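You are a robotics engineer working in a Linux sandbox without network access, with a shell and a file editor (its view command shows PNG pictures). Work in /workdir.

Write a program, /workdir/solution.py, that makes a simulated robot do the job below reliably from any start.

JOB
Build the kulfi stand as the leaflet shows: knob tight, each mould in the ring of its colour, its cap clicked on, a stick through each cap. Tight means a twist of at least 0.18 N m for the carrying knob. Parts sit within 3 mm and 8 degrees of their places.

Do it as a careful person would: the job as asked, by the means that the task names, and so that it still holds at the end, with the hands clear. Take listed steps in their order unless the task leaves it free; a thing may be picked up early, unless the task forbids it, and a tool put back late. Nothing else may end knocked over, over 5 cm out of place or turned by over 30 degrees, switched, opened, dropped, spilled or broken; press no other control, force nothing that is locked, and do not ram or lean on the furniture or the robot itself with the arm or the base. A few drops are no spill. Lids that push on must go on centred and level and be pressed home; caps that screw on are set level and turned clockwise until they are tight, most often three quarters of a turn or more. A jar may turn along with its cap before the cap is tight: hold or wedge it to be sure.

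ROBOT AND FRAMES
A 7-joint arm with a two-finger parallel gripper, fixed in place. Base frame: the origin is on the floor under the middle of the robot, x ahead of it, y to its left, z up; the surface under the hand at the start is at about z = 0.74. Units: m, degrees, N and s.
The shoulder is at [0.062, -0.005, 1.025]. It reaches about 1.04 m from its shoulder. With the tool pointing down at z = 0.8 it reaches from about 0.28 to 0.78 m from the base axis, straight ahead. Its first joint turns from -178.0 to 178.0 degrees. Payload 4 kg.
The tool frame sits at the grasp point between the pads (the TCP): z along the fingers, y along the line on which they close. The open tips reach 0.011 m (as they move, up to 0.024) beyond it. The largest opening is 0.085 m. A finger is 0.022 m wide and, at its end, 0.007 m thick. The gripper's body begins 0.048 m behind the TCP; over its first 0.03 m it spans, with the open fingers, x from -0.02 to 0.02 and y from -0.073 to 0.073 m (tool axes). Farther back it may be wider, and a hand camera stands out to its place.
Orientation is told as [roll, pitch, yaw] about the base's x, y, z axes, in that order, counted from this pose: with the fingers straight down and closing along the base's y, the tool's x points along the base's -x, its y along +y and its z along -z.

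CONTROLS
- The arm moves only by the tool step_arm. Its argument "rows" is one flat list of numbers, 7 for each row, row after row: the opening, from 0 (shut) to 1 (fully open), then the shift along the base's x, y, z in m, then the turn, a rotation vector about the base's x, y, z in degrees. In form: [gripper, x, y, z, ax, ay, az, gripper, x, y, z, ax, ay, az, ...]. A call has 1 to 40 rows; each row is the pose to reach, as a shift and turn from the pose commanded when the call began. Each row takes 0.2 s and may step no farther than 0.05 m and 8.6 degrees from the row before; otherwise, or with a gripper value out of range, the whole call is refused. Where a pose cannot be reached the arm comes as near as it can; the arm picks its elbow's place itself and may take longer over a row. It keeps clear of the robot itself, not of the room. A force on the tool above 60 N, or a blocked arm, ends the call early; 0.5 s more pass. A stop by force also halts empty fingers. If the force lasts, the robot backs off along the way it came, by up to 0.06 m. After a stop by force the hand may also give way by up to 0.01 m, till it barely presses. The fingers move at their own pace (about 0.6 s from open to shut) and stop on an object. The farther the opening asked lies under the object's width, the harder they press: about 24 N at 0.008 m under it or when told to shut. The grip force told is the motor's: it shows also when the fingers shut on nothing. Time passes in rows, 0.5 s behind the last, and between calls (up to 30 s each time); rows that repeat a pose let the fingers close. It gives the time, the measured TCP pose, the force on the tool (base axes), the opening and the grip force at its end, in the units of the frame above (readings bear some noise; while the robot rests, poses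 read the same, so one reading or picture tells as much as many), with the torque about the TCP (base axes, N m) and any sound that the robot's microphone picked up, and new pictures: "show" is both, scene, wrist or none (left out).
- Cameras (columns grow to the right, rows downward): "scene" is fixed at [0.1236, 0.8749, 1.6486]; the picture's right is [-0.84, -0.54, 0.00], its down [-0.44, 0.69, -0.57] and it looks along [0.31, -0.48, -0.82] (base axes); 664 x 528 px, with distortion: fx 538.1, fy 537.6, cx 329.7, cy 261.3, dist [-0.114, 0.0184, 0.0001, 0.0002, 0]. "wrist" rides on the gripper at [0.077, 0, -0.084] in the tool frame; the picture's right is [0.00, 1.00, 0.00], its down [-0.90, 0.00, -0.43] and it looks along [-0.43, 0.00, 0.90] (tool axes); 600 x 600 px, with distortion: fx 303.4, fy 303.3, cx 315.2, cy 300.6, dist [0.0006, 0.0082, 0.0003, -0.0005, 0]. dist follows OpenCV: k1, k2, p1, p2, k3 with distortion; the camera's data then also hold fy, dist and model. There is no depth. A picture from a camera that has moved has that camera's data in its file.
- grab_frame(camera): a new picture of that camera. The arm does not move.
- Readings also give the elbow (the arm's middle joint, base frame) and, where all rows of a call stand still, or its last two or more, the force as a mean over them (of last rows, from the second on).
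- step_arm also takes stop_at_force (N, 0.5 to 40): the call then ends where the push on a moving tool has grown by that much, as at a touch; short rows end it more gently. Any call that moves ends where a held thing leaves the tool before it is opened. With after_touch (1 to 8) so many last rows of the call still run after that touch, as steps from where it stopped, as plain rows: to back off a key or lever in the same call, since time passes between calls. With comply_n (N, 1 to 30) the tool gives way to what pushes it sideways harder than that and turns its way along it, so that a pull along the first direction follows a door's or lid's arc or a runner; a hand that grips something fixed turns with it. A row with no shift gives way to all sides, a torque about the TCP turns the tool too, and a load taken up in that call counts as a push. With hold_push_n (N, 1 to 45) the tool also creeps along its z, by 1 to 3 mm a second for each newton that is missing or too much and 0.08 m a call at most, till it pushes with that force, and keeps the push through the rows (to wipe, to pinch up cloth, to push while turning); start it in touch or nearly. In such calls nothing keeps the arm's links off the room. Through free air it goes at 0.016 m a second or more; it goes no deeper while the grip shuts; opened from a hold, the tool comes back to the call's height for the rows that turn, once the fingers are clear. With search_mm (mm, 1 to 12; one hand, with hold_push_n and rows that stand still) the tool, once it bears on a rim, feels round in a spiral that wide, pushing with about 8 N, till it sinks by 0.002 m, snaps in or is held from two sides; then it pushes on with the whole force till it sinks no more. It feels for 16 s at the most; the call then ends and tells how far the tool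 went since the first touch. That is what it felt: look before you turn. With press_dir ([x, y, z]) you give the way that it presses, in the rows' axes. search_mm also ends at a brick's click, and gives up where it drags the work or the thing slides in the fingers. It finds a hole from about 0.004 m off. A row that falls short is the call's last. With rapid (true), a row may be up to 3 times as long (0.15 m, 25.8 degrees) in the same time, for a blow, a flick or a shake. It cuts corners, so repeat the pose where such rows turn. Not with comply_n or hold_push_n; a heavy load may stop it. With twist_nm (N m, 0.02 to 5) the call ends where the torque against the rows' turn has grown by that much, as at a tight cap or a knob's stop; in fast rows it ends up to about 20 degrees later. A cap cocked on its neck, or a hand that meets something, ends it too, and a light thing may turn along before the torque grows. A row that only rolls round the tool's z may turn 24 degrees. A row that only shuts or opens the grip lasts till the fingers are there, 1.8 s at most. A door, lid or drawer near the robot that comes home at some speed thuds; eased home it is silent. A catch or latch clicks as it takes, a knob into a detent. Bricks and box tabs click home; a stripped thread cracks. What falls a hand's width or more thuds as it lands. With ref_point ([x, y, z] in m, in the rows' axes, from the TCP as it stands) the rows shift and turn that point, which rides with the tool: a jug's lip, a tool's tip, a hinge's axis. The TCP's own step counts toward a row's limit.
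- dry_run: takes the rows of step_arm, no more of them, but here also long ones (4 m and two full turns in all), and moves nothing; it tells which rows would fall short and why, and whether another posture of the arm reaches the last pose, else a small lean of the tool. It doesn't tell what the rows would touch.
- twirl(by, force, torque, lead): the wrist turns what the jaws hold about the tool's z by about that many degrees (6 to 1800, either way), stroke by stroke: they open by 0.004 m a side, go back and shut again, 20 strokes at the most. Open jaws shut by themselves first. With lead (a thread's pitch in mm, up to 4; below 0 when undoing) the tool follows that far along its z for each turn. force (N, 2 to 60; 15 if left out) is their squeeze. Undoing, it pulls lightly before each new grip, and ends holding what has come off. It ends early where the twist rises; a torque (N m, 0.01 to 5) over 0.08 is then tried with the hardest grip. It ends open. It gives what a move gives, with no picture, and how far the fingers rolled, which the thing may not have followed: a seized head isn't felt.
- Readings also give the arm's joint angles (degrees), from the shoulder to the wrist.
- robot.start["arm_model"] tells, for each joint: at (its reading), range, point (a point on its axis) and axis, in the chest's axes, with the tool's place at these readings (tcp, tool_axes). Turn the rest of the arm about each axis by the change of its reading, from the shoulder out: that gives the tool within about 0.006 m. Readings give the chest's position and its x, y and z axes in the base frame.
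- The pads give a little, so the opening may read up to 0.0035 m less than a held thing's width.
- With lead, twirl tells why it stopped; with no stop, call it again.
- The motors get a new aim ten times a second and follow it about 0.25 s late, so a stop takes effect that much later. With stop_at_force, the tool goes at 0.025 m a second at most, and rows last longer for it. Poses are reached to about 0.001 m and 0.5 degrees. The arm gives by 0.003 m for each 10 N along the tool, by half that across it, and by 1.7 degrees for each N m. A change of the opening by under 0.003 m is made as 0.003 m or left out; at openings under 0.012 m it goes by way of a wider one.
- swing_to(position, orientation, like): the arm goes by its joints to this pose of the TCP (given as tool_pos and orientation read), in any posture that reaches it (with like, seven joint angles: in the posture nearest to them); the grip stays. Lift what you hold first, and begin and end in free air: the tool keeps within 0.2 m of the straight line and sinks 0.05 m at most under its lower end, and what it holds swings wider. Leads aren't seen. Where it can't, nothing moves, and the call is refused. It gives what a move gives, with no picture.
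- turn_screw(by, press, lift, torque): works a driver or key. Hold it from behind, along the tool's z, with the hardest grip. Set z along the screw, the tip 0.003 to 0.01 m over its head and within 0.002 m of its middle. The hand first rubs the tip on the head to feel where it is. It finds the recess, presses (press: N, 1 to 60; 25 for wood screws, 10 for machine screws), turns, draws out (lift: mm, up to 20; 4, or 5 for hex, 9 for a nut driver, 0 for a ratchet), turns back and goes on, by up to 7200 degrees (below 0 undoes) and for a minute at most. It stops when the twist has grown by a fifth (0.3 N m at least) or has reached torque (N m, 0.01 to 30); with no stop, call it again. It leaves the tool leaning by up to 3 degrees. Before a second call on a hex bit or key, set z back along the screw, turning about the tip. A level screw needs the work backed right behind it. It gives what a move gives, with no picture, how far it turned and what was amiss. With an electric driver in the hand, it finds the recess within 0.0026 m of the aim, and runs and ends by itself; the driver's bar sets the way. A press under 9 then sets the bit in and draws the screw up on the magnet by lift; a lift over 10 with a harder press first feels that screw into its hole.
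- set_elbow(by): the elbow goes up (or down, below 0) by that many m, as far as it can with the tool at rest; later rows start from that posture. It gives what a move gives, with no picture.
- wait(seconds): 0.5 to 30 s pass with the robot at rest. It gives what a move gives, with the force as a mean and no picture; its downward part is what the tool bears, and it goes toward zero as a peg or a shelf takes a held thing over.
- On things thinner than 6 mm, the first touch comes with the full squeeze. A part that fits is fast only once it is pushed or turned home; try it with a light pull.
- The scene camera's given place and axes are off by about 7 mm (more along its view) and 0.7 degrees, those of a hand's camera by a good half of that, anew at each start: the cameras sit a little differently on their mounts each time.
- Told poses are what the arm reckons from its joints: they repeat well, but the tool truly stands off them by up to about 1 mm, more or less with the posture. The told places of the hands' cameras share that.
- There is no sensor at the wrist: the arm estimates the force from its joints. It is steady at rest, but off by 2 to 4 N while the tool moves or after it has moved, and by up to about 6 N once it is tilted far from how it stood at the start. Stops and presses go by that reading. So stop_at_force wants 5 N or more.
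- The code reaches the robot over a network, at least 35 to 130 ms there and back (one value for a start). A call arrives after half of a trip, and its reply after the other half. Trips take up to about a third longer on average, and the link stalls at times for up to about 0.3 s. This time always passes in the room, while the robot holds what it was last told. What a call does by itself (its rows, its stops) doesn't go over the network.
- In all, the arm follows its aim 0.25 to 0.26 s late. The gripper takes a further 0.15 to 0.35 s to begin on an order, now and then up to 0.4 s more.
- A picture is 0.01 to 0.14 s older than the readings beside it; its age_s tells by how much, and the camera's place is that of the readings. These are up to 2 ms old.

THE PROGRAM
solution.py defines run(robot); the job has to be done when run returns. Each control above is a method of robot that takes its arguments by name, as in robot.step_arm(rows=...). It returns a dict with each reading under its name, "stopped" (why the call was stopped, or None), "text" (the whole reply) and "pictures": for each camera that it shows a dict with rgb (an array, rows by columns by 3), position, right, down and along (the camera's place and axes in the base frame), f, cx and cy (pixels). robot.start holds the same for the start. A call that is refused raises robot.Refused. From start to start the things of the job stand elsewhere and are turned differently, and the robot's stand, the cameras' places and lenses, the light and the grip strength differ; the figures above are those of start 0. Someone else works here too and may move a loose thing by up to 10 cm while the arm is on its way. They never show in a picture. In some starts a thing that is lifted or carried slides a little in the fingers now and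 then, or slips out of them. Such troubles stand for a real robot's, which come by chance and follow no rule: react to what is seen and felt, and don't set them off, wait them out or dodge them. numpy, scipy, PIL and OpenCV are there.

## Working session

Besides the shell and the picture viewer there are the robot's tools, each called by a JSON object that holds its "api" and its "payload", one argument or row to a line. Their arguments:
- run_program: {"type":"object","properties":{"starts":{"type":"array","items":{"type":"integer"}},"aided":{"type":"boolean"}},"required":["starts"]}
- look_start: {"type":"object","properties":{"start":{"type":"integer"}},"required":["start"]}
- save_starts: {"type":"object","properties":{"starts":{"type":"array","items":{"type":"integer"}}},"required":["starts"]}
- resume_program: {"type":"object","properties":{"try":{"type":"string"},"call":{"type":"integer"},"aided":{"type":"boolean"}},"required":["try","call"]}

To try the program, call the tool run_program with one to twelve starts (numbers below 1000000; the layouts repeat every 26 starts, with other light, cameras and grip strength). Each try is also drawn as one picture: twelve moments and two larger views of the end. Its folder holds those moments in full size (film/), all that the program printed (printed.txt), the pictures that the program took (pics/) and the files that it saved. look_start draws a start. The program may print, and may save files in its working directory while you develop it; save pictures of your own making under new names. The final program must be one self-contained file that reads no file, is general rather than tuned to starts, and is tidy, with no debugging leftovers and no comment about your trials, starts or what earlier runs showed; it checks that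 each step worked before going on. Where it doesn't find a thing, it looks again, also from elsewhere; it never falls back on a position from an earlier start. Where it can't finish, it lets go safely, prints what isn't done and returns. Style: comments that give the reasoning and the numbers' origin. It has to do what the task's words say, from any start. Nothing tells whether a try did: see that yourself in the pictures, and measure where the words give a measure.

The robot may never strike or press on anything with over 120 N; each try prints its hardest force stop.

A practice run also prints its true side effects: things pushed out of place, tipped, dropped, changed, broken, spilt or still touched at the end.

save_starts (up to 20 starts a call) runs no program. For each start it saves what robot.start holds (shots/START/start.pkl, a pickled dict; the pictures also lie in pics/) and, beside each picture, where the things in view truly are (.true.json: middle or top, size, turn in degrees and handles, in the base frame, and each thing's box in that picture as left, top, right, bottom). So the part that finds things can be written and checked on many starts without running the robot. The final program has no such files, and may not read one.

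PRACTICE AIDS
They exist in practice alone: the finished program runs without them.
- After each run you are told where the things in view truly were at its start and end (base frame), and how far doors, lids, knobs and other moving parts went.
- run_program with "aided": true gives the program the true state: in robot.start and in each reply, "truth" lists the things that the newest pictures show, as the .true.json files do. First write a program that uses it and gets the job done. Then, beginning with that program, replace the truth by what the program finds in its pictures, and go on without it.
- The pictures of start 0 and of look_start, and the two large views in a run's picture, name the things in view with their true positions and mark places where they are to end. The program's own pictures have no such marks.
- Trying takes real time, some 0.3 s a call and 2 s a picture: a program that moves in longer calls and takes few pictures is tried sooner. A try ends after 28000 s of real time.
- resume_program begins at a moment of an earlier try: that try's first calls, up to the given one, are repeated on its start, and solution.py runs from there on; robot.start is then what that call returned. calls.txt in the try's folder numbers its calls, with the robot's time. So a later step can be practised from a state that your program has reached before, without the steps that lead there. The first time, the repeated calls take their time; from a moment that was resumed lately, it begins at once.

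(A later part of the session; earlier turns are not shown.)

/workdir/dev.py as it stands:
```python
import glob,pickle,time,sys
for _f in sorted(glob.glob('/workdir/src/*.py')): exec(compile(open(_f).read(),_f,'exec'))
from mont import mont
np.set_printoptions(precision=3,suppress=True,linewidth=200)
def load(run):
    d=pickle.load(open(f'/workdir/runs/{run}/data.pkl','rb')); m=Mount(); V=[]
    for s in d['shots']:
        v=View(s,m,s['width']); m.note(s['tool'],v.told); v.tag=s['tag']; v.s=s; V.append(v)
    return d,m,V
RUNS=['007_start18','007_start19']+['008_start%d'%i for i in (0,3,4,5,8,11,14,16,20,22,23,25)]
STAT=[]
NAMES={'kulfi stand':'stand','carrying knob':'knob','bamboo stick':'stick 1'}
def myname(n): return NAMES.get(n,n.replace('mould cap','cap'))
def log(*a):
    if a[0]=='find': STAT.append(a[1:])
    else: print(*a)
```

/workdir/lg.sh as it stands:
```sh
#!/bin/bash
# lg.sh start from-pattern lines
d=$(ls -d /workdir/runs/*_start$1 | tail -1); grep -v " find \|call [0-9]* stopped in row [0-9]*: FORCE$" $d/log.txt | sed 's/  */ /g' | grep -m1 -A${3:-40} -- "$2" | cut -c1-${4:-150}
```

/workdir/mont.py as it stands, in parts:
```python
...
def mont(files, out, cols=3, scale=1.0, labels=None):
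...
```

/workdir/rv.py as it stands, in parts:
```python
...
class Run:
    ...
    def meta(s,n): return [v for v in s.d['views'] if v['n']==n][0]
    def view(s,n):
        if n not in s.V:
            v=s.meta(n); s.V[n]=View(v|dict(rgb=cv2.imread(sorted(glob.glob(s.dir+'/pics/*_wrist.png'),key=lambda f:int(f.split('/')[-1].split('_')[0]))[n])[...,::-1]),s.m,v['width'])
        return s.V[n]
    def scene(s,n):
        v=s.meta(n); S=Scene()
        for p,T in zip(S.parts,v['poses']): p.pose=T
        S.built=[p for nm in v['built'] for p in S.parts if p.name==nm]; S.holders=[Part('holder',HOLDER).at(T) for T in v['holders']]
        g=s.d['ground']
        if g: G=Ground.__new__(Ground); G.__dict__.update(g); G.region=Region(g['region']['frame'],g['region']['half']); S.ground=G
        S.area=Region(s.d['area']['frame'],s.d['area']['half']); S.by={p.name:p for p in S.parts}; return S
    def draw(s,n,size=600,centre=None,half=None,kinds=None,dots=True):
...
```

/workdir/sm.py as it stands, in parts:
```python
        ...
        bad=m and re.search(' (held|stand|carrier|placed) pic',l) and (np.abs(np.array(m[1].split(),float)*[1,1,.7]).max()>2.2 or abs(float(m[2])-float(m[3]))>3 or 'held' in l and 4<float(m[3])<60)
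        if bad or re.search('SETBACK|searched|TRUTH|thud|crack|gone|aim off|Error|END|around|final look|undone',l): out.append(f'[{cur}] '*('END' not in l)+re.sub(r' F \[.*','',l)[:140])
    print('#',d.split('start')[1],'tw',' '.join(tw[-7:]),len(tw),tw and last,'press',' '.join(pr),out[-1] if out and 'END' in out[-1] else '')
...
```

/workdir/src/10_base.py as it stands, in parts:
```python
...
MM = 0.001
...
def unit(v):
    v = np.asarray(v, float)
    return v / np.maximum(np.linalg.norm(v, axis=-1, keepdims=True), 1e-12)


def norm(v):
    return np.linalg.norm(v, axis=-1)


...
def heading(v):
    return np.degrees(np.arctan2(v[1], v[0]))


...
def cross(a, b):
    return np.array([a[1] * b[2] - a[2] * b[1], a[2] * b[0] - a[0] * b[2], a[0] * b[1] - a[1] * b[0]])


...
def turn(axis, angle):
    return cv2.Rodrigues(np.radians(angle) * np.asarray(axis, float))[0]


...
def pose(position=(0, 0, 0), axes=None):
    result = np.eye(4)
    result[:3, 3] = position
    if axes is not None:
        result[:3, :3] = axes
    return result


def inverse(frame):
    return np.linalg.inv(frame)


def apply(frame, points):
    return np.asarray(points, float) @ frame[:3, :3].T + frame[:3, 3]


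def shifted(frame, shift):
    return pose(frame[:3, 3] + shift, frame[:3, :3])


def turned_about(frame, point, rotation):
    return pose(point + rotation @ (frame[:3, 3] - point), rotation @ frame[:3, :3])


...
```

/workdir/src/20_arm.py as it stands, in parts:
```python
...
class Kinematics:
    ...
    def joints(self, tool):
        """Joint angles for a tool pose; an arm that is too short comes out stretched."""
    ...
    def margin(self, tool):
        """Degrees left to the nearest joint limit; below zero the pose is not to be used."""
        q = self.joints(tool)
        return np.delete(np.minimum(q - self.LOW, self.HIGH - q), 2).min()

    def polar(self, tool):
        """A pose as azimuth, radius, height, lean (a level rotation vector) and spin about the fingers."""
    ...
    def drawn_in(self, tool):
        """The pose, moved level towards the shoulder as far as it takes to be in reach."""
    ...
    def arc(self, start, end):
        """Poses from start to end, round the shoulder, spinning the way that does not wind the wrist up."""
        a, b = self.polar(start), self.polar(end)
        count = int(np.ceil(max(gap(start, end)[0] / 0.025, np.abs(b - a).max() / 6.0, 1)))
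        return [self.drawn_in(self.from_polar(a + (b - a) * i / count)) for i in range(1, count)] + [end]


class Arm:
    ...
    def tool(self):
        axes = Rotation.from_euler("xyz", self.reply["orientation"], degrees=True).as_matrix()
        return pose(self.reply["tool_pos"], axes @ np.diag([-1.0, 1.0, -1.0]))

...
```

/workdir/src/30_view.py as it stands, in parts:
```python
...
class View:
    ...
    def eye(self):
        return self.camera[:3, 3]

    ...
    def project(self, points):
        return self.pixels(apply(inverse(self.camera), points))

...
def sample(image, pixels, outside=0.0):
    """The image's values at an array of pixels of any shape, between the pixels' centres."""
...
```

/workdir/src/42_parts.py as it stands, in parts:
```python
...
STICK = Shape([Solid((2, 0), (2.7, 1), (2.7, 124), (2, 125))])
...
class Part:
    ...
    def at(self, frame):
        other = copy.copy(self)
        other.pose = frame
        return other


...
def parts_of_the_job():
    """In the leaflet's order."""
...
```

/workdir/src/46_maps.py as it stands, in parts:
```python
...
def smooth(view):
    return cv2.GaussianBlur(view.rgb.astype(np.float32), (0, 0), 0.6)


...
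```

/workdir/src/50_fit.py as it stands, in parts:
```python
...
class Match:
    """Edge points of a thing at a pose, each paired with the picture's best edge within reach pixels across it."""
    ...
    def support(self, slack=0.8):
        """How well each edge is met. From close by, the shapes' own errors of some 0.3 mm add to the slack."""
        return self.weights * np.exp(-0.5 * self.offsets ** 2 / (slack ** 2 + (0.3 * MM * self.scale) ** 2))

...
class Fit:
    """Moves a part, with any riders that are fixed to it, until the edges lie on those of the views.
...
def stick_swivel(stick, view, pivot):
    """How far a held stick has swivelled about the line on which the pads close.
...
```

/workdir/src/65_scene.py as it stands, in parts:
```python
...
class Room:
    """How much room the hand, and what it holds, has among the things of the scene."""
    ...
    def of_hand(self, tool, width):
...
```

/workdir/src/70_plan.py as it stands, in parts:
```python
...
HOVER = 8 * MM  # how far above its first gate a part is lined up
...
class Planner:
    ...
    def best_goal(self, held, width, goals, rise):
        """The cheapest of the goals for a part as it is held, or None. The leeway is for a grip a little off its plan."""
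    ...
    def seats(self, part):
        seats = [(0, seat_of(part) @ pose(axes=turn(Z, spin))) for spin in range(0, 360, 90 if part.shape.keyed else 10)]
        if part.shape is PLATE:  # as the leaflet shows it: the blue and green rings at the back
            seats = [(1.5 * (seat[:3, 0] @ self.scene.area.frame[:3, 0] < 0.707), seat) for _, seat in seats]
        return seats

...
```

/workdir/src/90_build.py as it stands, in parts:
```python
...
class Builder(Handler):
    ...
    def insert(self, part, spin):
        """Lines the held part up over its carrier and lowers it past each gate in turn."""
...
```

View /workdir/v/a.png

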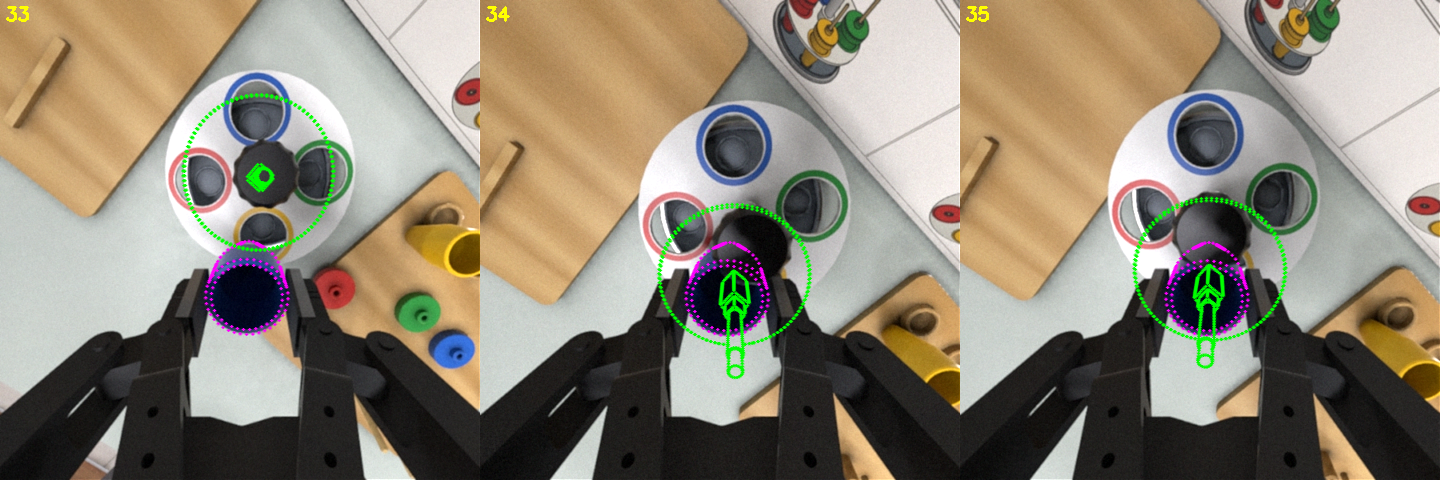

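```bash
cd /workdir && export OMP_NUM_THREADS=1 OPENBLAS_NUM_THREADS=1 && sed -i 's/|final look|undone/|undone/; s/|aim off|/|/' sm.py && python sm.py 018 40 | grep -v "around\|call [0-9]* heard\|REST" | sed 's/(stopped in row [0-9]*: the held thing left the tool.*/(slip-out)/' | awk '/^# /{s=$2; print "#",s; next} s!=4 && s!=11 {print}' | cut -c1-140; cat > t32.py <<'E'
from rv import *
R=Run('018_start4'); K=R.K; S=R.scene(79); v=R.view(79); P=Planner(S,K)
nm,hp=R.meta(79)['held']; part=S.by[nm]; held=part.at(hp); T=v.tool
print(K.joints(T).round(),K.margin(T),K.polar(T).round(2))
seat=P.best_goal(held,.0054,P.seats(part),part.gates[0]+HOVER); E=shifted(seat@inverse(hp),(part.gates[0]+HOVER+.022)*Z)
print(K.joints(E).round(),K.margin(E),K.polar(E).round(2))
room=Room(S)
for h in (.85,.95,1.05):
    a=K.drawn_in(shifted(T,(h-T[2,3])*Z)); b=K.drawn_in(shifted(E,max(h-E[2,3],0)*Z)); print(h,K.joints(a).round(),[(round(K.margin(t)),round(room.of_hand(t,.005)/MM)) for t in K.arc(a,b)[::4]])
R=Run('018_start7'); mont([R.draw(n,400,centre=(0,0,40),half=70,dots=d,kinds=['held']) for n,d in ((80,1),(80,0),(82,1))],'v/a.png',3)
E
python t32.py
```

```text
# 1
    [holder plate] 159.9 SETBACK the holder plate is not in the fingers
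    [holder plate] 196.4 SETBACK the arm stopped short (slip-out)
    [knob] 306.3 SETBACK something has been moved
    [blue cap] 736.0 carrier pic 72 [-0.3 0.4 0. 0.7 0.7 0. ] sup 0.62/0.67 seen 0.4 err [-1.4 0.9 -0.1] tilt 3.2/0
    [green cap] 776.1 carrier pic 77 [ 1.1 0. 0.1 0.1 -1.8 0. ] sup 0.75/0.77 seen 0.4 err [ 2.1 -0.5 0.1] tilt 3.6/0
    [yellow cap] 855.2 carrier pic 86 [-1.8 -2. 0.1 -5.2 5.1 0. ] sup 0.81/0.60 seen 0.3 err [-3.7 -3.4 -0. ] tilt 6.9/0
    [yellow cap] 857.5 carrier pic 87 [-1.8 -1.8 0.1 -4.8 5. 0. ] sup 0.79/0.59 seen 0.3 err [-3.7 -3.1 -0. ] tilt 6.6/0
    [st red cap] 962.8 SETBACK something has been moved
# 2
# 4
# 5
# 6
    [red mould] 572.4 SETBACK the arm stopped short (slip-out)
    [red mould] 607.5 SETBACK the arm stopped short (slip-out)
# 7
    [red cap] 844.8 SETBACK the red cap is not in the fingers
    [st blue cap] 984.0 held pic 80 [0. 0.7 0. 0.6 0. 0. ] sup 0.64/0.64 seen 0.6 err [-15.3 -14.9 4.2] tilt 19.3/1
    [st blue cap] 984.0 SETBACK the stick for the blue cap has slid in the fingers
    [st blue cap] 985.9 held pic 81 [0. 0.5 0. 0.7 0. 0. ] sup 0.35/0.35 seen 0.3 err [-15.4 -14.7 4.3] tilt 19.3/1
    [st blue cap] 993.1 held pic 82 [ 0. -0.1 0. 0. 0. 0. ] sup 0.82/0.82 seen 0.6 err [-0.3 -0.2 0.1] tilt 18.7/20
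    [st blue cap] 993.1 SETBACK the stick for the blue cap has slid in the fingers
    [st blue cap] 995.0 held pic 83 [ 0. -0.1 0. 0. 0. 0. ] sup 0.81/0.81 seen 0.6 err [-0.3 -0.2 0.2] tilt 18.7/20
    [st blue cap] 1002.6 held pic 85 [ 0. -0.3 0. -0.4 0. 0. ] sup 0.08/0.08 seen 0.4 err [-17.1 -13.3 4.1] tilt 19.5/1
    [st blue cap] 1002.6 SETBACK the stick for the blue cap has slid in the fingers
    [st blue cap] 1011.7 held pic 87 [0. 0.8 0. 0.6 0. 0. ] sup 0.70/0.70 seen 0.6 err [ -5. -20.6 4.3] tilt 20.1/1
# 9
# 11
# 14
    [holder plate] 170.2 stand pic 18 [-0.1 0.4 0.1 0. 0. 0. ] sup 0.61/0.57 seen 1.0 err [-0.5 2.3 0.1] tilt 0.0/0
    [holder plate] 173.2 stand pic 19 [-0. 0.1 0.3 0. 0. 0. ] sup 0.62/0.56 seen 1.0 err [-0.5 2.4 0.3] tilt 0.0/0
    [knob] 262.0 stand pic 29 [-0.1 0.1 -0.4 0. 0. -0. ] sup 0.88/0.88 seen 3.4 err [-0.3 2.3 -0.4] tilt 0.0/0
    [green mould] 516.9 SETBACK the fingers met something on the way to the green mould
    [green mould] 602.4 held pic 48 [-0.4 -0.7 0.4 0. 1.2 0. ] sup 0.78/0.87 seen 0.8 err [1. 2.4 0.3] tilt 0.8/1
    [red cap] 808.2 carrier pic 73 [-0.1 0.1 -0. 0.4 0.3 0. ] sup 0.71/0.72 seen 0.5 err [-0.9 2.5 -0.2] tilt 1.9/0
    [yellow cap] 848.1 stand pic 77 [ 0.1 0.2 -0.6 0. 0. 0.1] sup 0.72/0.72 seen 4.4 err [-0.7 2.5 -0.6] tilt 0.0/0
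    [yellow cap] 850.6 stand pic 78 [-0. 0. -0.6 0. 0. -0. ] sup 0.70/0.70 seen 8.5 err [-0.7 2.5 -0.6] tilt 0.0/0
    [yellow cap] 865.8 stand pic 79 [ 0.1 -0.1 -0.7 0. 0. -0. ] sup 0.69/0.69 seen 4.9 err [-0.6 2.4 -0.7] tilt 0.0/0
    [st blue cap] 899.8 stand pic 82 [ 0.2 0.1 0.3 0. 0. -0. ] sup 0.58/0.59 seen 5.6 err [-0.4 2.4 0.3] tilt 0.0/0
    [st blue cap] 902.6 stand pic 83 [-0.1 -0. 0.3 0. 0. -0. ] sup 0.65/0.65 seen 9.5 err [-0.5 2.4 0.3] tilt 0.0/0
    [st blue cap] 915.4 stand pic 84 [ 0.1 -0. -0.1 0. 0. 0.1] sup 0.75/0.75 seen 4.3 err [-0.4 2.4 -0.1] tilt 0.0/0
    [st red cap] 980.9 stand pic 92 [-0.2 0.5 -0.2 0. 0. 0.3] sup 0.54/0.54 seen 8.0 err [-0.9 2.4 -0.2] tilt 0.0/0
    [st red cap] 983.6 stand pic 93 [ 0.1 0. -0.3 0. 0. -0. ] sup 0.64/0.64 seen 13.7 err [-0.8 2.4 -0.3] tilt 0.0/0
    [st red cap] 996.5 stand pic 94 [ 0.1 -0. -0. 0. 0. 0.1] sup 0.73/0.72 seen 5.9 err [-0.7 2.4 -0. ] tilt 0.0/0
    [st yellow cap] 1017.6 stand pic 97 [0.1 0.2 0.1 0. 0. 0.2] sup 0.58/0.58 seen 8.3 err [-0.6 2.6 0.1] tilt 0.0/0
    [st yellow cap] 1020.4 stand pic 98 [ 0.1 -0. -0.1 0. 0. 0. ] sup 0.66/0.66 seen 14.4 err [-0.5 2.6 -0.1] tilt 0.0/0
    [st yellow cap] 1033.0 stand pic 99 [-0.1 -0. -0.4 0. 0. -0.1] sup 0.74/0.74 seen 6.2 err [-0.6 2.6 -0.4] tilt 0.0/0
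    [st yellow cap] 1049.4 stand pic 103 [-0. 0.2 -0.2 0. 0. -0. ] sup 0.60/0.60 seen 34.7 err [-0.6 2.8 -0.2] tilt 0.0/0
    [st yellow cap] 1049.4 carrier pic 103 [-0.5 0.4 -0.4 0.2 0.6 0. ] sup 0.43/0.43 seen 5.0 err [ 0.2 2.9 -0.3] tilt 1.5/0
    [st yellow cap] 1049.4 placed pic 103 [ 0. -0.3 0.1 -0.1 -0.1 0. ] sup 0.92/0.92 seen 1.7 err [ 0.5 2.4 -1.5] tilt 0.7/1 1.2
    [st yellow cap] 1049.4 carrier pic 103 [-0.3 0.4 -0.2 0.1 0.6 0. ] sup 0.48/0.48 seen 5.3 err [-0.3 2.4 -0.2] tilt 0.6/0
    [st yellow cap] 1049.4 placed pic 103 [-0.3 0.6 -0.3 0.6 0.1 0. ] sup 0.82/0.81 seen 1.7 err [-0.3 2.3 -0.9] tilt 0.3/0 0.3
    [st yellow cap] 1049.4 placed pic 103 [ 0.4 0.4 0. 0.4 -0.3 0. ] sup 0.85/0.85 seen 1.7 err [ 0.5 2.4 -0.5] tilt 0.6/0 0.9
# 20
    [drip dish] 105.6 SETBACK the drip dish is not in the fingers
    [blue cap] 704.3 carrier pic 61 [ 0.1 -0.7 -0.1 -0.2 1. 0. ] sup 0.60/0.60 seen 0.9 err [-2.4 -0.5 -0.1] tilt 1.0/0
    [st green cap] 871.1 SETBACK something has been moved
    [st yellow cap] 995.1 held pic 100 [ 0. 0. 0. -0. 0. 0.] sup 0.73/0.73 seen 0.6 err [-2.3 0.2 -1.2] tilt 0.3/0
# 22
    [drip dish] 138.5 searched [ 0.24 -0.8 0. ] 0.9
    [blue cap] 681.0 carrier pic 54 [-0.2 -0.1 0. 0.5 0.8 0. ] sup 0.75/0.72 seen 0.3 err [-1.7 1.5 -0. ] tilt 3.6/0
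    [st green cap] 876.8 held pic 78 [ 0. 0.3 0. -0.4 0. 0. ] sup 0.81/0.81 seen 0.7 err [0.6 0.2 0.5] tilt 7.5/8
    [st green cap] 876.8 SETBACK the stick for the green cap has slid in the fingers
    [st green cap] 878.5 held pic 79 [ 0. 0.5 0. -0.5 0. 0. ] sup 0.84/0.84 seen 0.7 err [0.5 0.2 0.6] tilt 7.5/8
# 25
    [holder plate] 194.7 searched [-0.92 -0.82 0. ] 5.24
    [knob] 274.5 SETBACK the arm stopped short (slip-out)
    [st green cap] 1083.3 placed pic 96 [-0.3 -0.8 -1.8 1.2 0. 0. ] sup 0.79/0.57 seen 0.4 err [ 0.4 0.1 -3.6] tilt 1.2/2 1.9
    [st yellow cap] 1173.5 placed pic 110 [-0.4 0.1 -0.2 0.9 1.1 0. ] sup 0.78/0.84 seen 1.6 err [-0.2 0.6 -3.7] tilt 2.4/2 1.6
[ -7.  45.   0.  93. -40.  43.  72.] 28.92247445203008 [  6.75   0.56   0.82  23.82 -12.98   0.    27.48]
[46. 58.  0. 52. 60. 85. 70.] 26.941353940204195 [ 23.4    0.68   0.99 -57.13 -17.81   0.   107.11]
0.85 [ -7.  41.   0.  92. -38.  46.  68.] [(30, 20), (31, 20), (47, 20), (31, 20)]
0.95 [ -7.  33.   0.  85. -31.  58.  58.] [(42, 20), (41, 20), (46, 20), (31, 20)]
1.05 [ -7.  29.   0.  74. -28.  72.  49.] [(42, 20), (44, 20), (37, 20), (26, 20)]
```

View /workdir/v/a.png

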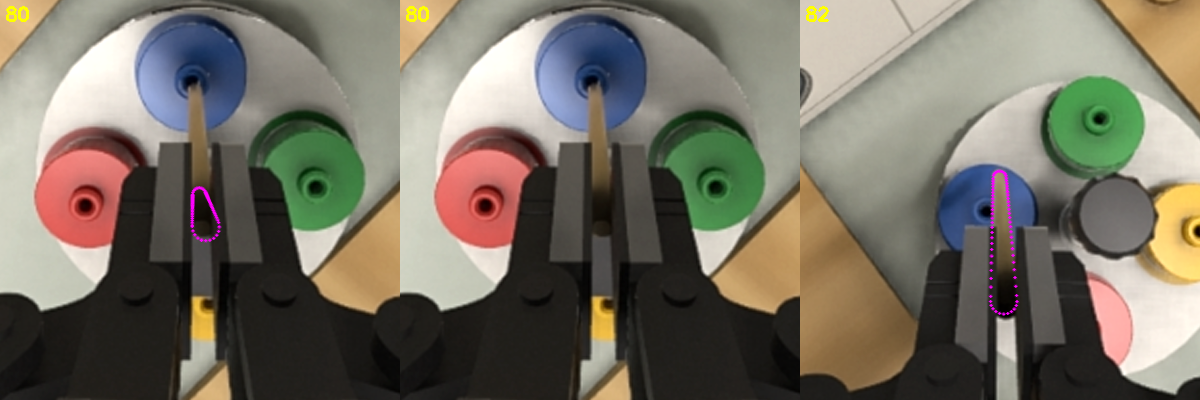

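```bash
cd /workdir && export OMP_NUM_THREADS=1 OPENBLAS_NUM_THREADS=1 && for s in 1 20; do grep -B3 "something has been moved" runs/018_start$s/log.txt | sed 's/  */ /g' | cut -c1-140; done; grep -h -B2 "something has been moved" runs/015_start12/log.txt | sed 's/  */ /g' | cut -c1-140; ./lg.sh 14 "== green mould" 12 150; cat t26.py
```

```text
 296.2 == knob final cost 0.9 slant 0 w 33/47 tcp [ 0. 0. 36.] call 122
 304.2 close pic 38 [-0.2 0.1 0.2 0. 0. 0. ] sup 0.70/0.70 seen 1.0 err [-1.1 -0.1 -1.2] tilt 0.0/0 0.99
 306.3 close pic 39 [ 0.1 -0. 0.2 0. 0. 0. ] sup 0.35/0.35 seen 2.0 err [-53. -5.1 -1. ] tilt 0.0/0 0.5
 306.3 SETBACK something has been moved F [-0.6 0.7 0.9]
--
 953.4 placed pic 98 [-0.5 0.5 0.1 -0.4 -1.4 0. ] sup 0.67/0.71 seen 0.4 err [-1.1 0.4 -1.8] tilt 1.4/2 1.1
 953.4 == stick for the red cap final cost 0.5 slant 0 w 5/19 tcp [ 0. 0. 120.] call 431
 962.8 close pic 99 [ 0.5 -0.8 0. 0.2 -0.9 0. ] sup 0.29/0.26 seen 0.7 err [ 0.1 0.5 -0.2] tilt 1.4/0 0.98
 962.8 SETBACK something has been moved F [ 0.6 -0.6 0.2]
 864.0 placed pic 81 [-0.1 0.2 0. -0.3 -0.1 0. ] sup 0.69/0.71 seen 0.4 err [-1.4 -0.6 -1.5] tilt 0.3/2 0.5
 864.0 == stick for the green cap final cost 0.5 slant 0 w 5/19 tcp [ 0. 0. 120.] call 383
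 871.1 close pic 82 [-0.1 -0.6 0. -0.7 0.3 0. ] sup 0.28/0.29 seen 0.7 err [-1.2 -0.8 0.4] tilt 0.7/0 0.98
 871.1 SETBACK something has been moved F [-0.2 0.5 -1.3]
1665.4 == stick for the blue cap final cost 0.4 slant 0 w 5/19 tcp [ 0. 0. 120.] call 760
1671.8 close pic 189 [-0.3 -0.2 0. 0. 0. 0. ] sup 0.12/0.16 seen 1.0 err [-6.3 2.8 59.5] tilt 0.0/90 0.3
1671.8 SETBACK something has been moved F [-1. 0.5 0.6]
 503.0 == green mould REST cost 8.7 slant 105 w 41/55 tcp [-17. 0. 46.] call 183
 511.3 close pic 36 [-0.9 0.4 -0.1 2.7 2.1 -0.1] sup 0.77/0.79 seen 1.0 err [ 1.4 0.8 -2.8] tilt 78.4/77 0.99
 513.7 close pic 37 [-0.4 0.1 0.6 0.2 0.2 0.2] sup 0.79/0.80 seen 2.0 err [ 1. 0.9 -2.2] tilt 78.7/77 1.0
 515.5 call 189 out of reach, approached as far as the arm can: row 3 (row 3: joint 4 at its end (1 is at the shoulder); short by 0.006 m and 1.0 degr
 515.5 at grasp [-2.19 6.28 36.34] F [-1.2 0.2 -1. ]
 516.9 SETBACK the fingers met something on the way to the green mould F [ 0.4 -1.8 -2.7]
 516.9 around green mould F [ 0.4 -1.8 -2.7]
 530.7 == green mould REST cost 9.1 slant 112 w 41/55 tcp [-9. 0. 69.] call 200
 537.0 close pic 42 [-0.4 -0. 0.2 1.5 1.1 -0.1] sup 0.72/0.73 seen 1.0 err [ 1.1 0.8 -1.7] tilt 78.9/77 0.99
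 539.2 close pic 43 [-0. -0. 0.1 0. 0. -0.1] sup 0.72/0.73 seen 1.9 err [ 1.1 0.8 -1.6] tilt 78.9/77 0.99
 542.5 at grasp [-0.12 -0.48 -0.05] F [ 1. 0.5 -0.7]
 543.9 closed 40.7 31.3 F [ 0.7 0.3 -0.3]
 553.7 held pic 44 [ 2.6 0.4 0.3 -0.4 1.2 0. ] sup 0.75/0.64 seen 0.5 err [0.6 0.4 0.4] tilt 76.0/76
from rv import *
for r in sys.argv[1:]:
    R=Run(r); by={p.name:p for p in parts_of_the_job()}; ref=None
    for k,n,name,T in R.d['snaps']:
        if k=='close': ref=None
        if k=='held' and 'stick' in name:
            v=R.view(n); m=R.meta(n)
            if ref is None: ref=m['held'][1]
            p=by[name].at(v.tool@ref); pv=apply(v.tool,6*MM*Z); ax=p.pose[:3, :3] @ turn(Z, heading(p.pose[:3, :3].T @ v.tool[:3, 1]) - 90); p=Fit(p,[v],(0,.5,0,.7,0,0),axes=ax,pivot=pv).part
            a=stick_swivel(p,v,pv); p.pose=turned_about(p.pose,pv,turn(v.tool[:3,1],a))
            t=min([t for t in m['truth'] or [] if 'stick' in t['name']],key=lambda t:norm(p.middle-t['centre']),default=None)
            print(r,n,round(a,1),t and ((p.middle-t['centre'])@v.tool[:3,:3]/MM).round(1),t and t['tilt'])
```

```bash
cd /workdir && export OMP_NUM_THREADS=1 OPENBLAS_NUM_THREADS=1 && cat > t33.py <<'E'
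from rv import *
def cases(runs):
  for r in runs:
    R=Run(r); by={p.name:p for p in parts_of_the_job()}; ref=None
    for k,n,name,T in R.d['snaps']:
        if k=='close': ref=None
        if k=='held' and 'stick' in name:
            v=R.view(n); m=R.meta(n)
            if ref is None: ref=m['held'][1]
            p=by[name].at(v.tool@ref)
            t=min([t for t in m['truth'] or [] if 'stick' in t['name']],key=lambda t:norm(p.middle-t['centre']),default=None)
            if t and norm(p.middle-t['centre'])<.03: yield r,n,v,p,t
def strip(v,p,pv):
    hinge=v.tool[:3,1]; tip=apply(p.pose,[0,0,.001]); A=np.arange(-25,25,.25)*np.sign(cross(hinge,tip-pv)@(v.eye-tip))
    P=np.array([pv+turn(hinge,a)@(tip-pv) for a in A])[::-1,None]+np.arange(-10,10,.4)[None,:,None]*MM*hinge
    return np.uint8(np.clip(sample(v.rgb.astype(np.float32),v.project(P)),0,255))[...,::-1]
if __name__=='__main__':
    out=[];ims=[]
    for r,n,v,p,t in cases(sorted(x[5:] for a in sys.argv[1:] for x in glob.glob('runs/'+a))):
        pv=apply(v.tool,6*MM*Z); ax=p.pose[:3, :3] @ turn(Z, heading(p.pose[:3, :3].T @ v.tool[:3, 1]) - 90); f=Fit(p,[v],(0,.5,0,.7,0,0),axes=ax,pivot=pv); q=f.part
        im=strip(v,q,pv)
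        a=stick_swivel(q,v,pv); q.pose=turned_about(q.pose,pv,turn(v.tool[:3,1],a)); e=(q.middle-t['centre'])@v.tool[:3,:3]/MM
        out.append(e)
        if abs(e[0])>2.5 or abs(a)>3: print(r,n,round(a,1),e.round(1),t['tilt'],f.change.round(1),round(f.support,2)); ims.insert(0,im)
        elif len(out)%9==0: ims.append(im)
    print(len(out),np.median(np.abs(out),0)); cv2.imwrite('v/a.png',cv2.resize(np.hstack(ims[:20]),None,fx=1.4,fy=1.6))
E
python t33.py '015_*' '018_*'
```

```text
015_start12 157 0.6 [  2.5   0.2 -10.4] 3 [ 0.  -0.1  0.   0.2  0.   0. ] 0.66
015_start12 158 -3.3 [ 4.9 -0.3 -9.5] 9 [ 0.   0.3  0.  -0.3  0.   0. ] 0.39
015_start12 159 -11.4 [ 1.5 -0.2 -9.3] 10 [ 0.   0.1  0.  -0.   0.   0. ] 0.36
015_start12 160 -11.1 [ 1.8 -0.2 -9.4] 10 [ 0.   0.3  0.  -0.2  0.   0. ] 0.39
015_start12 161 -11.4 [ 1.5 -0.5 -9.6] 3 [ 0.   0.6  0.  -0.6  0.   0. ] 0.34
015_start12 162 -12.2 [ 2.   0.1 -8.5] 4 [ 0.   0.3  0.  -0.3  0.   0. ] 0.26
015_start12 163 -13.0 [ 4.9  0.1 -8.2] 8 [0.  0.  0.  0.3 0.  0. ] 0.3
015_start12 164 -17.6 [ 6.   0.  -6.8] 13 [ 0.  -0.1  0.  -0.4  0.   0. ] 0.24
015_start12 165 -20.6 [ 6.7 -0.5 -5.3] 14 [ 0.  -0.1  0.   0.2  0.   0. ] 0.18
015_start12 166 -20.7 [ 6.6 -1.1 -5.3] 14 [ 0.  -0.5  0.  -0.1  0.   0. ] 0.18
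015_start12 167 -21.5 [ 5.4  0.2 -5.3] 12 [0.  0.1 0.  0.2 0.  0. ] 0.11
015_start12 168 -19.5 [ 7.3  0.3 -4.9] 11 [0.  0.1 0.  0.  0.  0. ] 0.05
018_start11 151 -18.9 [-22.5   0.1 -12.6] 3 [ 0.   0.5  0.  -0.4  0.   0. ] 0.58
018_start11 152 -18.9 [-21.8  -0.7 -12.4] 3 [ 0.   0.6  0.  -0.5  0.   0. ] 0.61
018_start11 153 -18.6 [-21.8  -0.3 -12.2] 22 [ 0.  -0.2  0.  -0.4  0.   0. ] 0.41
018_start11 154 -21.6 [-23.6   0.2 -14.8] 21 [ 0.   0.6  0.  -0.5  0.   0. ] 0.71
018_start22 78 7.4 [ 0.6 -0.2 -0.4] 8 [0.  0.  0.  0.3 0.  0. ] 0.65
018_start22 79 7.4 [ 0.5 -0.3 -0.5] 8 [ 0.  -0.1  0.   0.3  0.   0. ] 0.63
018_start22 80 7.1 [-0.5 -0.5 -0.2] 0 [ 0.   1.3  0.  -0.8  0.   0. ] 0.63
018_start7 80 -18.7 [-19.5  -0.3  -9.6] 1 [ 0.  -0.1  0.   0.3  0.   0. ] 0.79
018_start7 81 -18.7 [-19.4  -0.3  -9.7] 1 [ 0.  -0.   0.   0.3  0.   0. ] 0.8
018_start7 85 -18.7 [-19.8  -0.5  -9.6] 1 [ 0.  -0.1  0.   0.3  0.   0. ] 0.79
018_start7 87 -18.7 [-19.5  -0.9  -9.4] 1 [ 0.  -0.   0.   0.2  0.   0. ] 0.78
018_start7 105 3.9 [0.3 0.2 0.2] 3 [ 0.  -0.4  0.   0.2  0.   0. ] 0.73
018_start7 106 3.1 [-0.9  0.   0.2] 1 [ 0.  -0.3  0.   0.1  0.   0. ] 0.65
169 [0.451 0.337 0.565]
```

View /workdir/v/a.png

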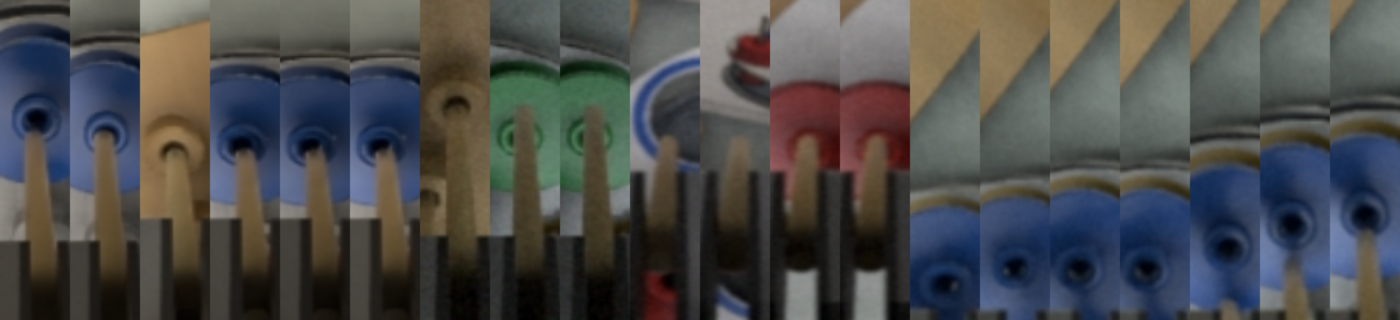

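```bash
cd /workdir && export OMP_NUM_THREADS=1 OPENBLAS_NUM_THREADS=1 && grep -n "stick\|pic 15[3-8]" runs/015_start12/log.txt | sed 's/  */ /g; s/ F \[.*//' | cut -c1-130 | awk -F: '$1>200' | head -24; cat > t34.py <<'E'
from t33 import *
for r,n,view,p,t in cases(['018_start7','018_start11','018_start22']):
  if (r[9:],n) in (('7',80),('7',87),('11',151),('22',78)):
    v=view;pivot=pv=apply(v.tool,6*MM*Z); ax=p.pose[:3, :3] @ turn(Z, heading(p.pose[:3, :3].T @ v.tool[:3, 1]) - 90); stick=Fit(p,[v],(0,.5,0,.7,0,0),axes=ax,pivot=pv).part
    hinge, sight = view.tool[:3, 1], view.eye - stick.pose[:3, 3]
    radius, height = STICK.solids[0].profile[1]
    tip = apply(stick.pose, radius * unit((sight @ stick.pose[:3, :3]) * [1, 1, 0]) + height * Z)
    angles = np.arange(-22, 22, 0.1) * np.sign(cross(hinge, tip - pivot) @ sight)
    tips = np.array([pivot + turn(hinge, angle) @ (tip - pivot) for angle in angles])
    pixels = view.project(tips); steps = np.gradient(pixels, axis=0)
    slope = norm(sample(smooth(view), pixels + unit(steps)) - sample(smooth(view), pixels - unit(steps))) / 2
    M=[Match(view, np.eye(4), tips + radius * side, 0 * tips + side, 2) for side in (hinge, -hinge)]
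    print(r,n,'px/deg %.1f'%(norm(steps).mean()*10)); print(' slope',*slope[:340].reshape(-1,10).max(1).round().astype(int)); print(' flank',*(np.mean([m.support(1.3) for m in M],0)[:340:10]*10).round().astype(int))
E
python t34.py; sed -n 1,60p src/46_maps.py
```

```text
297:1422.6 stand pic 153 [-0. 0.1 -0.4 0. 0. 0.1] sup 0.74/0.74 seen 3.8 err [ 0.5 0.2 -0.4] tilt 0.0/0
298:1422.6 placed pic 153 [ 0.7 0.2 -0.2 0.6 -0.2 0. ] sup 0.68/0.67 seen 0.7 err [ 0.1 0.1 -0. ] tilt 0.6/0 0.8
299:1422.6 == stick for the blue cap final cost 0.5 slant 0 w 5/19 tcp [ 0. 0. 120.] call 640
300:1432.1 close pic 154 [-0.1 0.1 -0. -0.2 -0.3 0. ] sup 0.61/0.58 seen 0.8 err [0.3 0.6 0.4] tilt 0.3/0 0.98
301:1434.2 close pic 155 [ 0.3 -0.8 -0.3 -0.5 -0.2 0. ] sup 0.69/0.54 seen 1.5 err [ 0.5 -0.1 0.1] tilt 0.8/0 0.99
304:1450.3 held pic 156 [ 0. -0. 0. -0. 0. 0.] sup 0.76/0.76 seen 0.6 err [ 1.3 1.9 11.2] tilt 0.9/1
305:1450.3 stand pic 156 [0.1 0.3 0.1 0. 0. 0. ] sup 0.63/0.63 seen 4.8 err [0.6 0.5 0.1] tilt 0.0/0
306:1450.3 carrier pic 156 [ 0.3 0. -0. 0.2 -0.5 0. ] sup 0.56/0.53 seen 1.3 err [ 0.3 -0.1 -0. ] tilt 1.8/0
307:1452.9 held pic 157 [0. 0. 0. 0. 0. 0.] sup 0.63/0.63 seen 0.6 err [ 2.4 1.5 10.3] tilt 0.6/3
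308:1452.9 stand pic 157 [ 0.1 -0.1 -0.2 0. 0. -0.1] sup 0.65/0.65 seen 9.0 err [ 0.7 0.4 -0.2] tilt 0.0/0
309:1452.9 carrier pic 157 [ 0.2 0.1 0. -0.1 0.2 0. ] sup 0.52/0.53 seen 2.4 err [0.7 0.9 0. ] tilt 1.7/2
314:1460.7 held pic 158 [ 0. -0.4 0. 0.5 0. 0. ] sup 0.62/0.62 seen 0.6 err [3.9 3.2 9.4] tilt 4.0/9
315:1460.7 stand pic 158 [-0.1 -0. -0.2 0. 0. 0. ] sup 0.70/0.71 seen 4.1 err [ 0.5 0.3 -0.2] tilt 0.0/0
316:1460.7 carrier pic 158 [-0.3 -0.3 0.1 -0.1 0.2 0. ] sup 0.64/0.64 seen 1.1 err [0.4 0.7 0.1] tilt 1.5/0
322:1468.4 SETBACK the stick for the blue cap has slid in the fingers
351:1498.5 SETBACK the stick for the blue cap does not go in
380:1532.5 SETBACK the stick for the blue cap does not go in
384:1548.4 == stick for the green cap final cost 0.5 slant 0 w 5/19 tcp [ 0. 0. 120.] call 709
399:1585.9 == stick for the red cap final cost 0.6 slant 0 w 5/19 tcp [ 0. 0. 120.] call 726
414:1629.0 == stick for the yellow cap final cost 0.4 slant 0 w 5/19 tcp [ 0. 0. 120.] call 743
429:1665.4 == stick for the blue cap final cost 0.4 slant 0 w 5/19 tcp [ 0. 0. 120.] call 760
432:1671.8 around stick for the blue cap
434:1684.3 find stick for the blue cap [0.55 0.83 1. 4. ] [331. 443. 743.] 91
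435:1684.3 == stick for the blue cap final cost 3.4 slant 45 w 5/19 tcp [-21. 0. 120.] call 772
018_start7 80 px/deg 2.8
 slope 2 5 10 11 9 5 2 2 2 2 3 3 1 1 1 2 1 1 3 2 17 26 33 27 24 13 13 4 6 7 5 3 4 21
 flank 0 0 0 1 2 2 2 2 2 1 1 1 5 5 5 5 6 7 8 9 10 10 10 5 3 4 2 1 0 1 0 0 0 1
018_start7 87 px/deg 2.8
 slope 2 6 9 10 9 4 3 3 3 2 4 7 2 1 2 2 2 2 1 2 13 19 30 59 31 30 30 22 19 5 4 3 2 2
 flank 2 2 2 2 3 3 3 3 3 3 3 3 2 0 1 3 4 7 7 8 9 10 7 9 3 5 7 2 4 1 0 0 0 0
018_start11 151 px/deg 2.8
 slope 3 2 49 64 20 2 2 3 7 8 9 7 5 3 4 3 3 2 2 3 2 4 1 11 28 16 10 4 2 2 2 11 28 30
 flank 5 5 5 9 7 1 3 3 2 0 4 6 7 7 7 8 8 9 9 10 6 9 9 10 8 5 1 0 0 0 0 1 1 0
018_start22 78 px/deg 2.8
 slope 2 4 7 7 6 3 3 3 1 2 1 2 3 2 4 2 1 2 2 4 2 2 3 3 5 6 2 4 8 9 4 3 3 22
 flank 5 5 5 4 5 5 4 5 5 4 5 3 4 5 5 6 7 8 8 8 9 10 9 8 8 8 10 6 6 3 1 0 0 2
# ---------------------------------------------------------------- maps made from a picture

# Hue (degrees), saturation and value of each paint, once the table's grey has been scaled to 1.
PAINTS = {"red": ((-15, 18), (0.3, 2), (0.1, 9)), "green": ((95, 150), (0.24, 2), (0.08, 9)),
          "blue": ((205, 245), (0.3, 2), (0.1, 9)), "yellow": ((30, 62), (0.25, 2), (0.15, 9)),
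          "wood": ((22, 50), (0.24, 0.72), (0.3, 9)), "slate": ((195, 232), (0.11, 0.3), (0.25, 1.1)),
          "black": ((-60, 300), (0, 0.4), (0, 0.5)), "grey": ((-60, 300), (0, 0.2), (0.5, 9))}
EDGE_WAYS = 8  # directions that edges are sorted into


def cached(make):
    """Keeps a map that is made from a view with that view."""
    def lookup(view, *arguments):
        key = (make.__name__, *arguments)
        if key not in view.maps:
            view.maps[key] = make(view, *arguments)
        return view.maps[key]
    return lookup


@cached
def smooth(view):
    return cv2.GaussianBlur(view.rgb.astype(np.float32), (0, 0), 0.6)


@cached
def open_sight(view):
    """1 where the picture is not covered by the hand."""
    free = np.zeros(view.rgb.shape[:2], np.uint8)
    free[1:-1, 1:-1] = 1
    if view.mount is not None:
        free[500:] = 0  # the palm
        hand = hand_at(view.width)
        for corners in hand.corners[:hand.fingers]:
            local = apply(inverse(view.mount.true), corners)
            pixels = local[:, :2] / np.maximum(local[:, 2:], 5 * MM) * view.focal + view.centre
            cv2.fillConvexPoly(free, cv2.convexHull(pixels.astype(np.int32)), 0)
    return cv2.erode(blanked(free, view, view.masked), np.ones((11, 11), np.uint8))


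def blanked(mask, view, parts):
    mask = mask.copy()
    for part, solid in ((part, solid) for part in parts for solid in part.shape.solids):
        outline = view.project(apply(part.pose, solid.surface))
        outline = outline[np.isfinite(outline).all(1)]
        if len(outline):
            cv2.fillConvexPoly(mask, cv2.convexHull(outline.astype(np.int32)), 0)
    return mask


def in_sight(view, points, blockers=()):
    """Which points the view shows, past the hand and past the given parts."""
    seen = sample(open_sight(view), view.project(points)) > 0
    eye, middle = view.eye, points.mean(0)
    spread = norm(points - middle).max()
    for other in [*blockers, *view.hidden_by]:
        share = np.clip((other.middle - eye) @ (middle - eye) / norm(middle - eye) ** 2, 0, 1)
        if seen.any() and norm(eye + share * (middle - eye) - other.middle) < spread + other.shape.bound:
            back = inverse(other.pose)
            seen &= other.shape.crossing(apply(back, eye), apply(back, points), 0.5 * MM) > 0.985
```

```bash
cd /workdir && export OMP_NUM_THREADS=1 OPENBLAS_NUM_THREADS=1 && cat > t35.py <<'E'
from t33 import *
C=[(r,n,v,p,t) for r,n,v,p,t in cases(sorted(x[5:] for a in ('015_*','018_*') for x in glob.glob('runs/'+a)))]
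ims=[]
for i,(r,n,v,p,t) in enumerate(C):
    if (r=='015_start12' and n in (156,157,159)) or (i%4==0 and r!='015_start12'):
        P=apply(p.pose,np.arange(70,150,.4)[:,None]*MM*Z)[:,None]+np.arange(-8,8,.3)[None,:,None]*MM*v.tool[:3,1]
        im=np.uint8(255*np.clip(sample(v.rgb.astype(np.float32),v.project(P))/255,0,1)**.6)[...,::-1].copy(); im[137,:8]=(255,0,255)
        ims.insert(0,im) if r=='015_start12' else ims.append(im)
ims=ims[:40]+[ims[0]*0]*(40-len(ims)); cv2.imwrite('v/a.png',np.vstack([np.hstack(ims[:20]),np.hstack(ims[20:])]))
E
python t35.py
```

```text
(no output)
```

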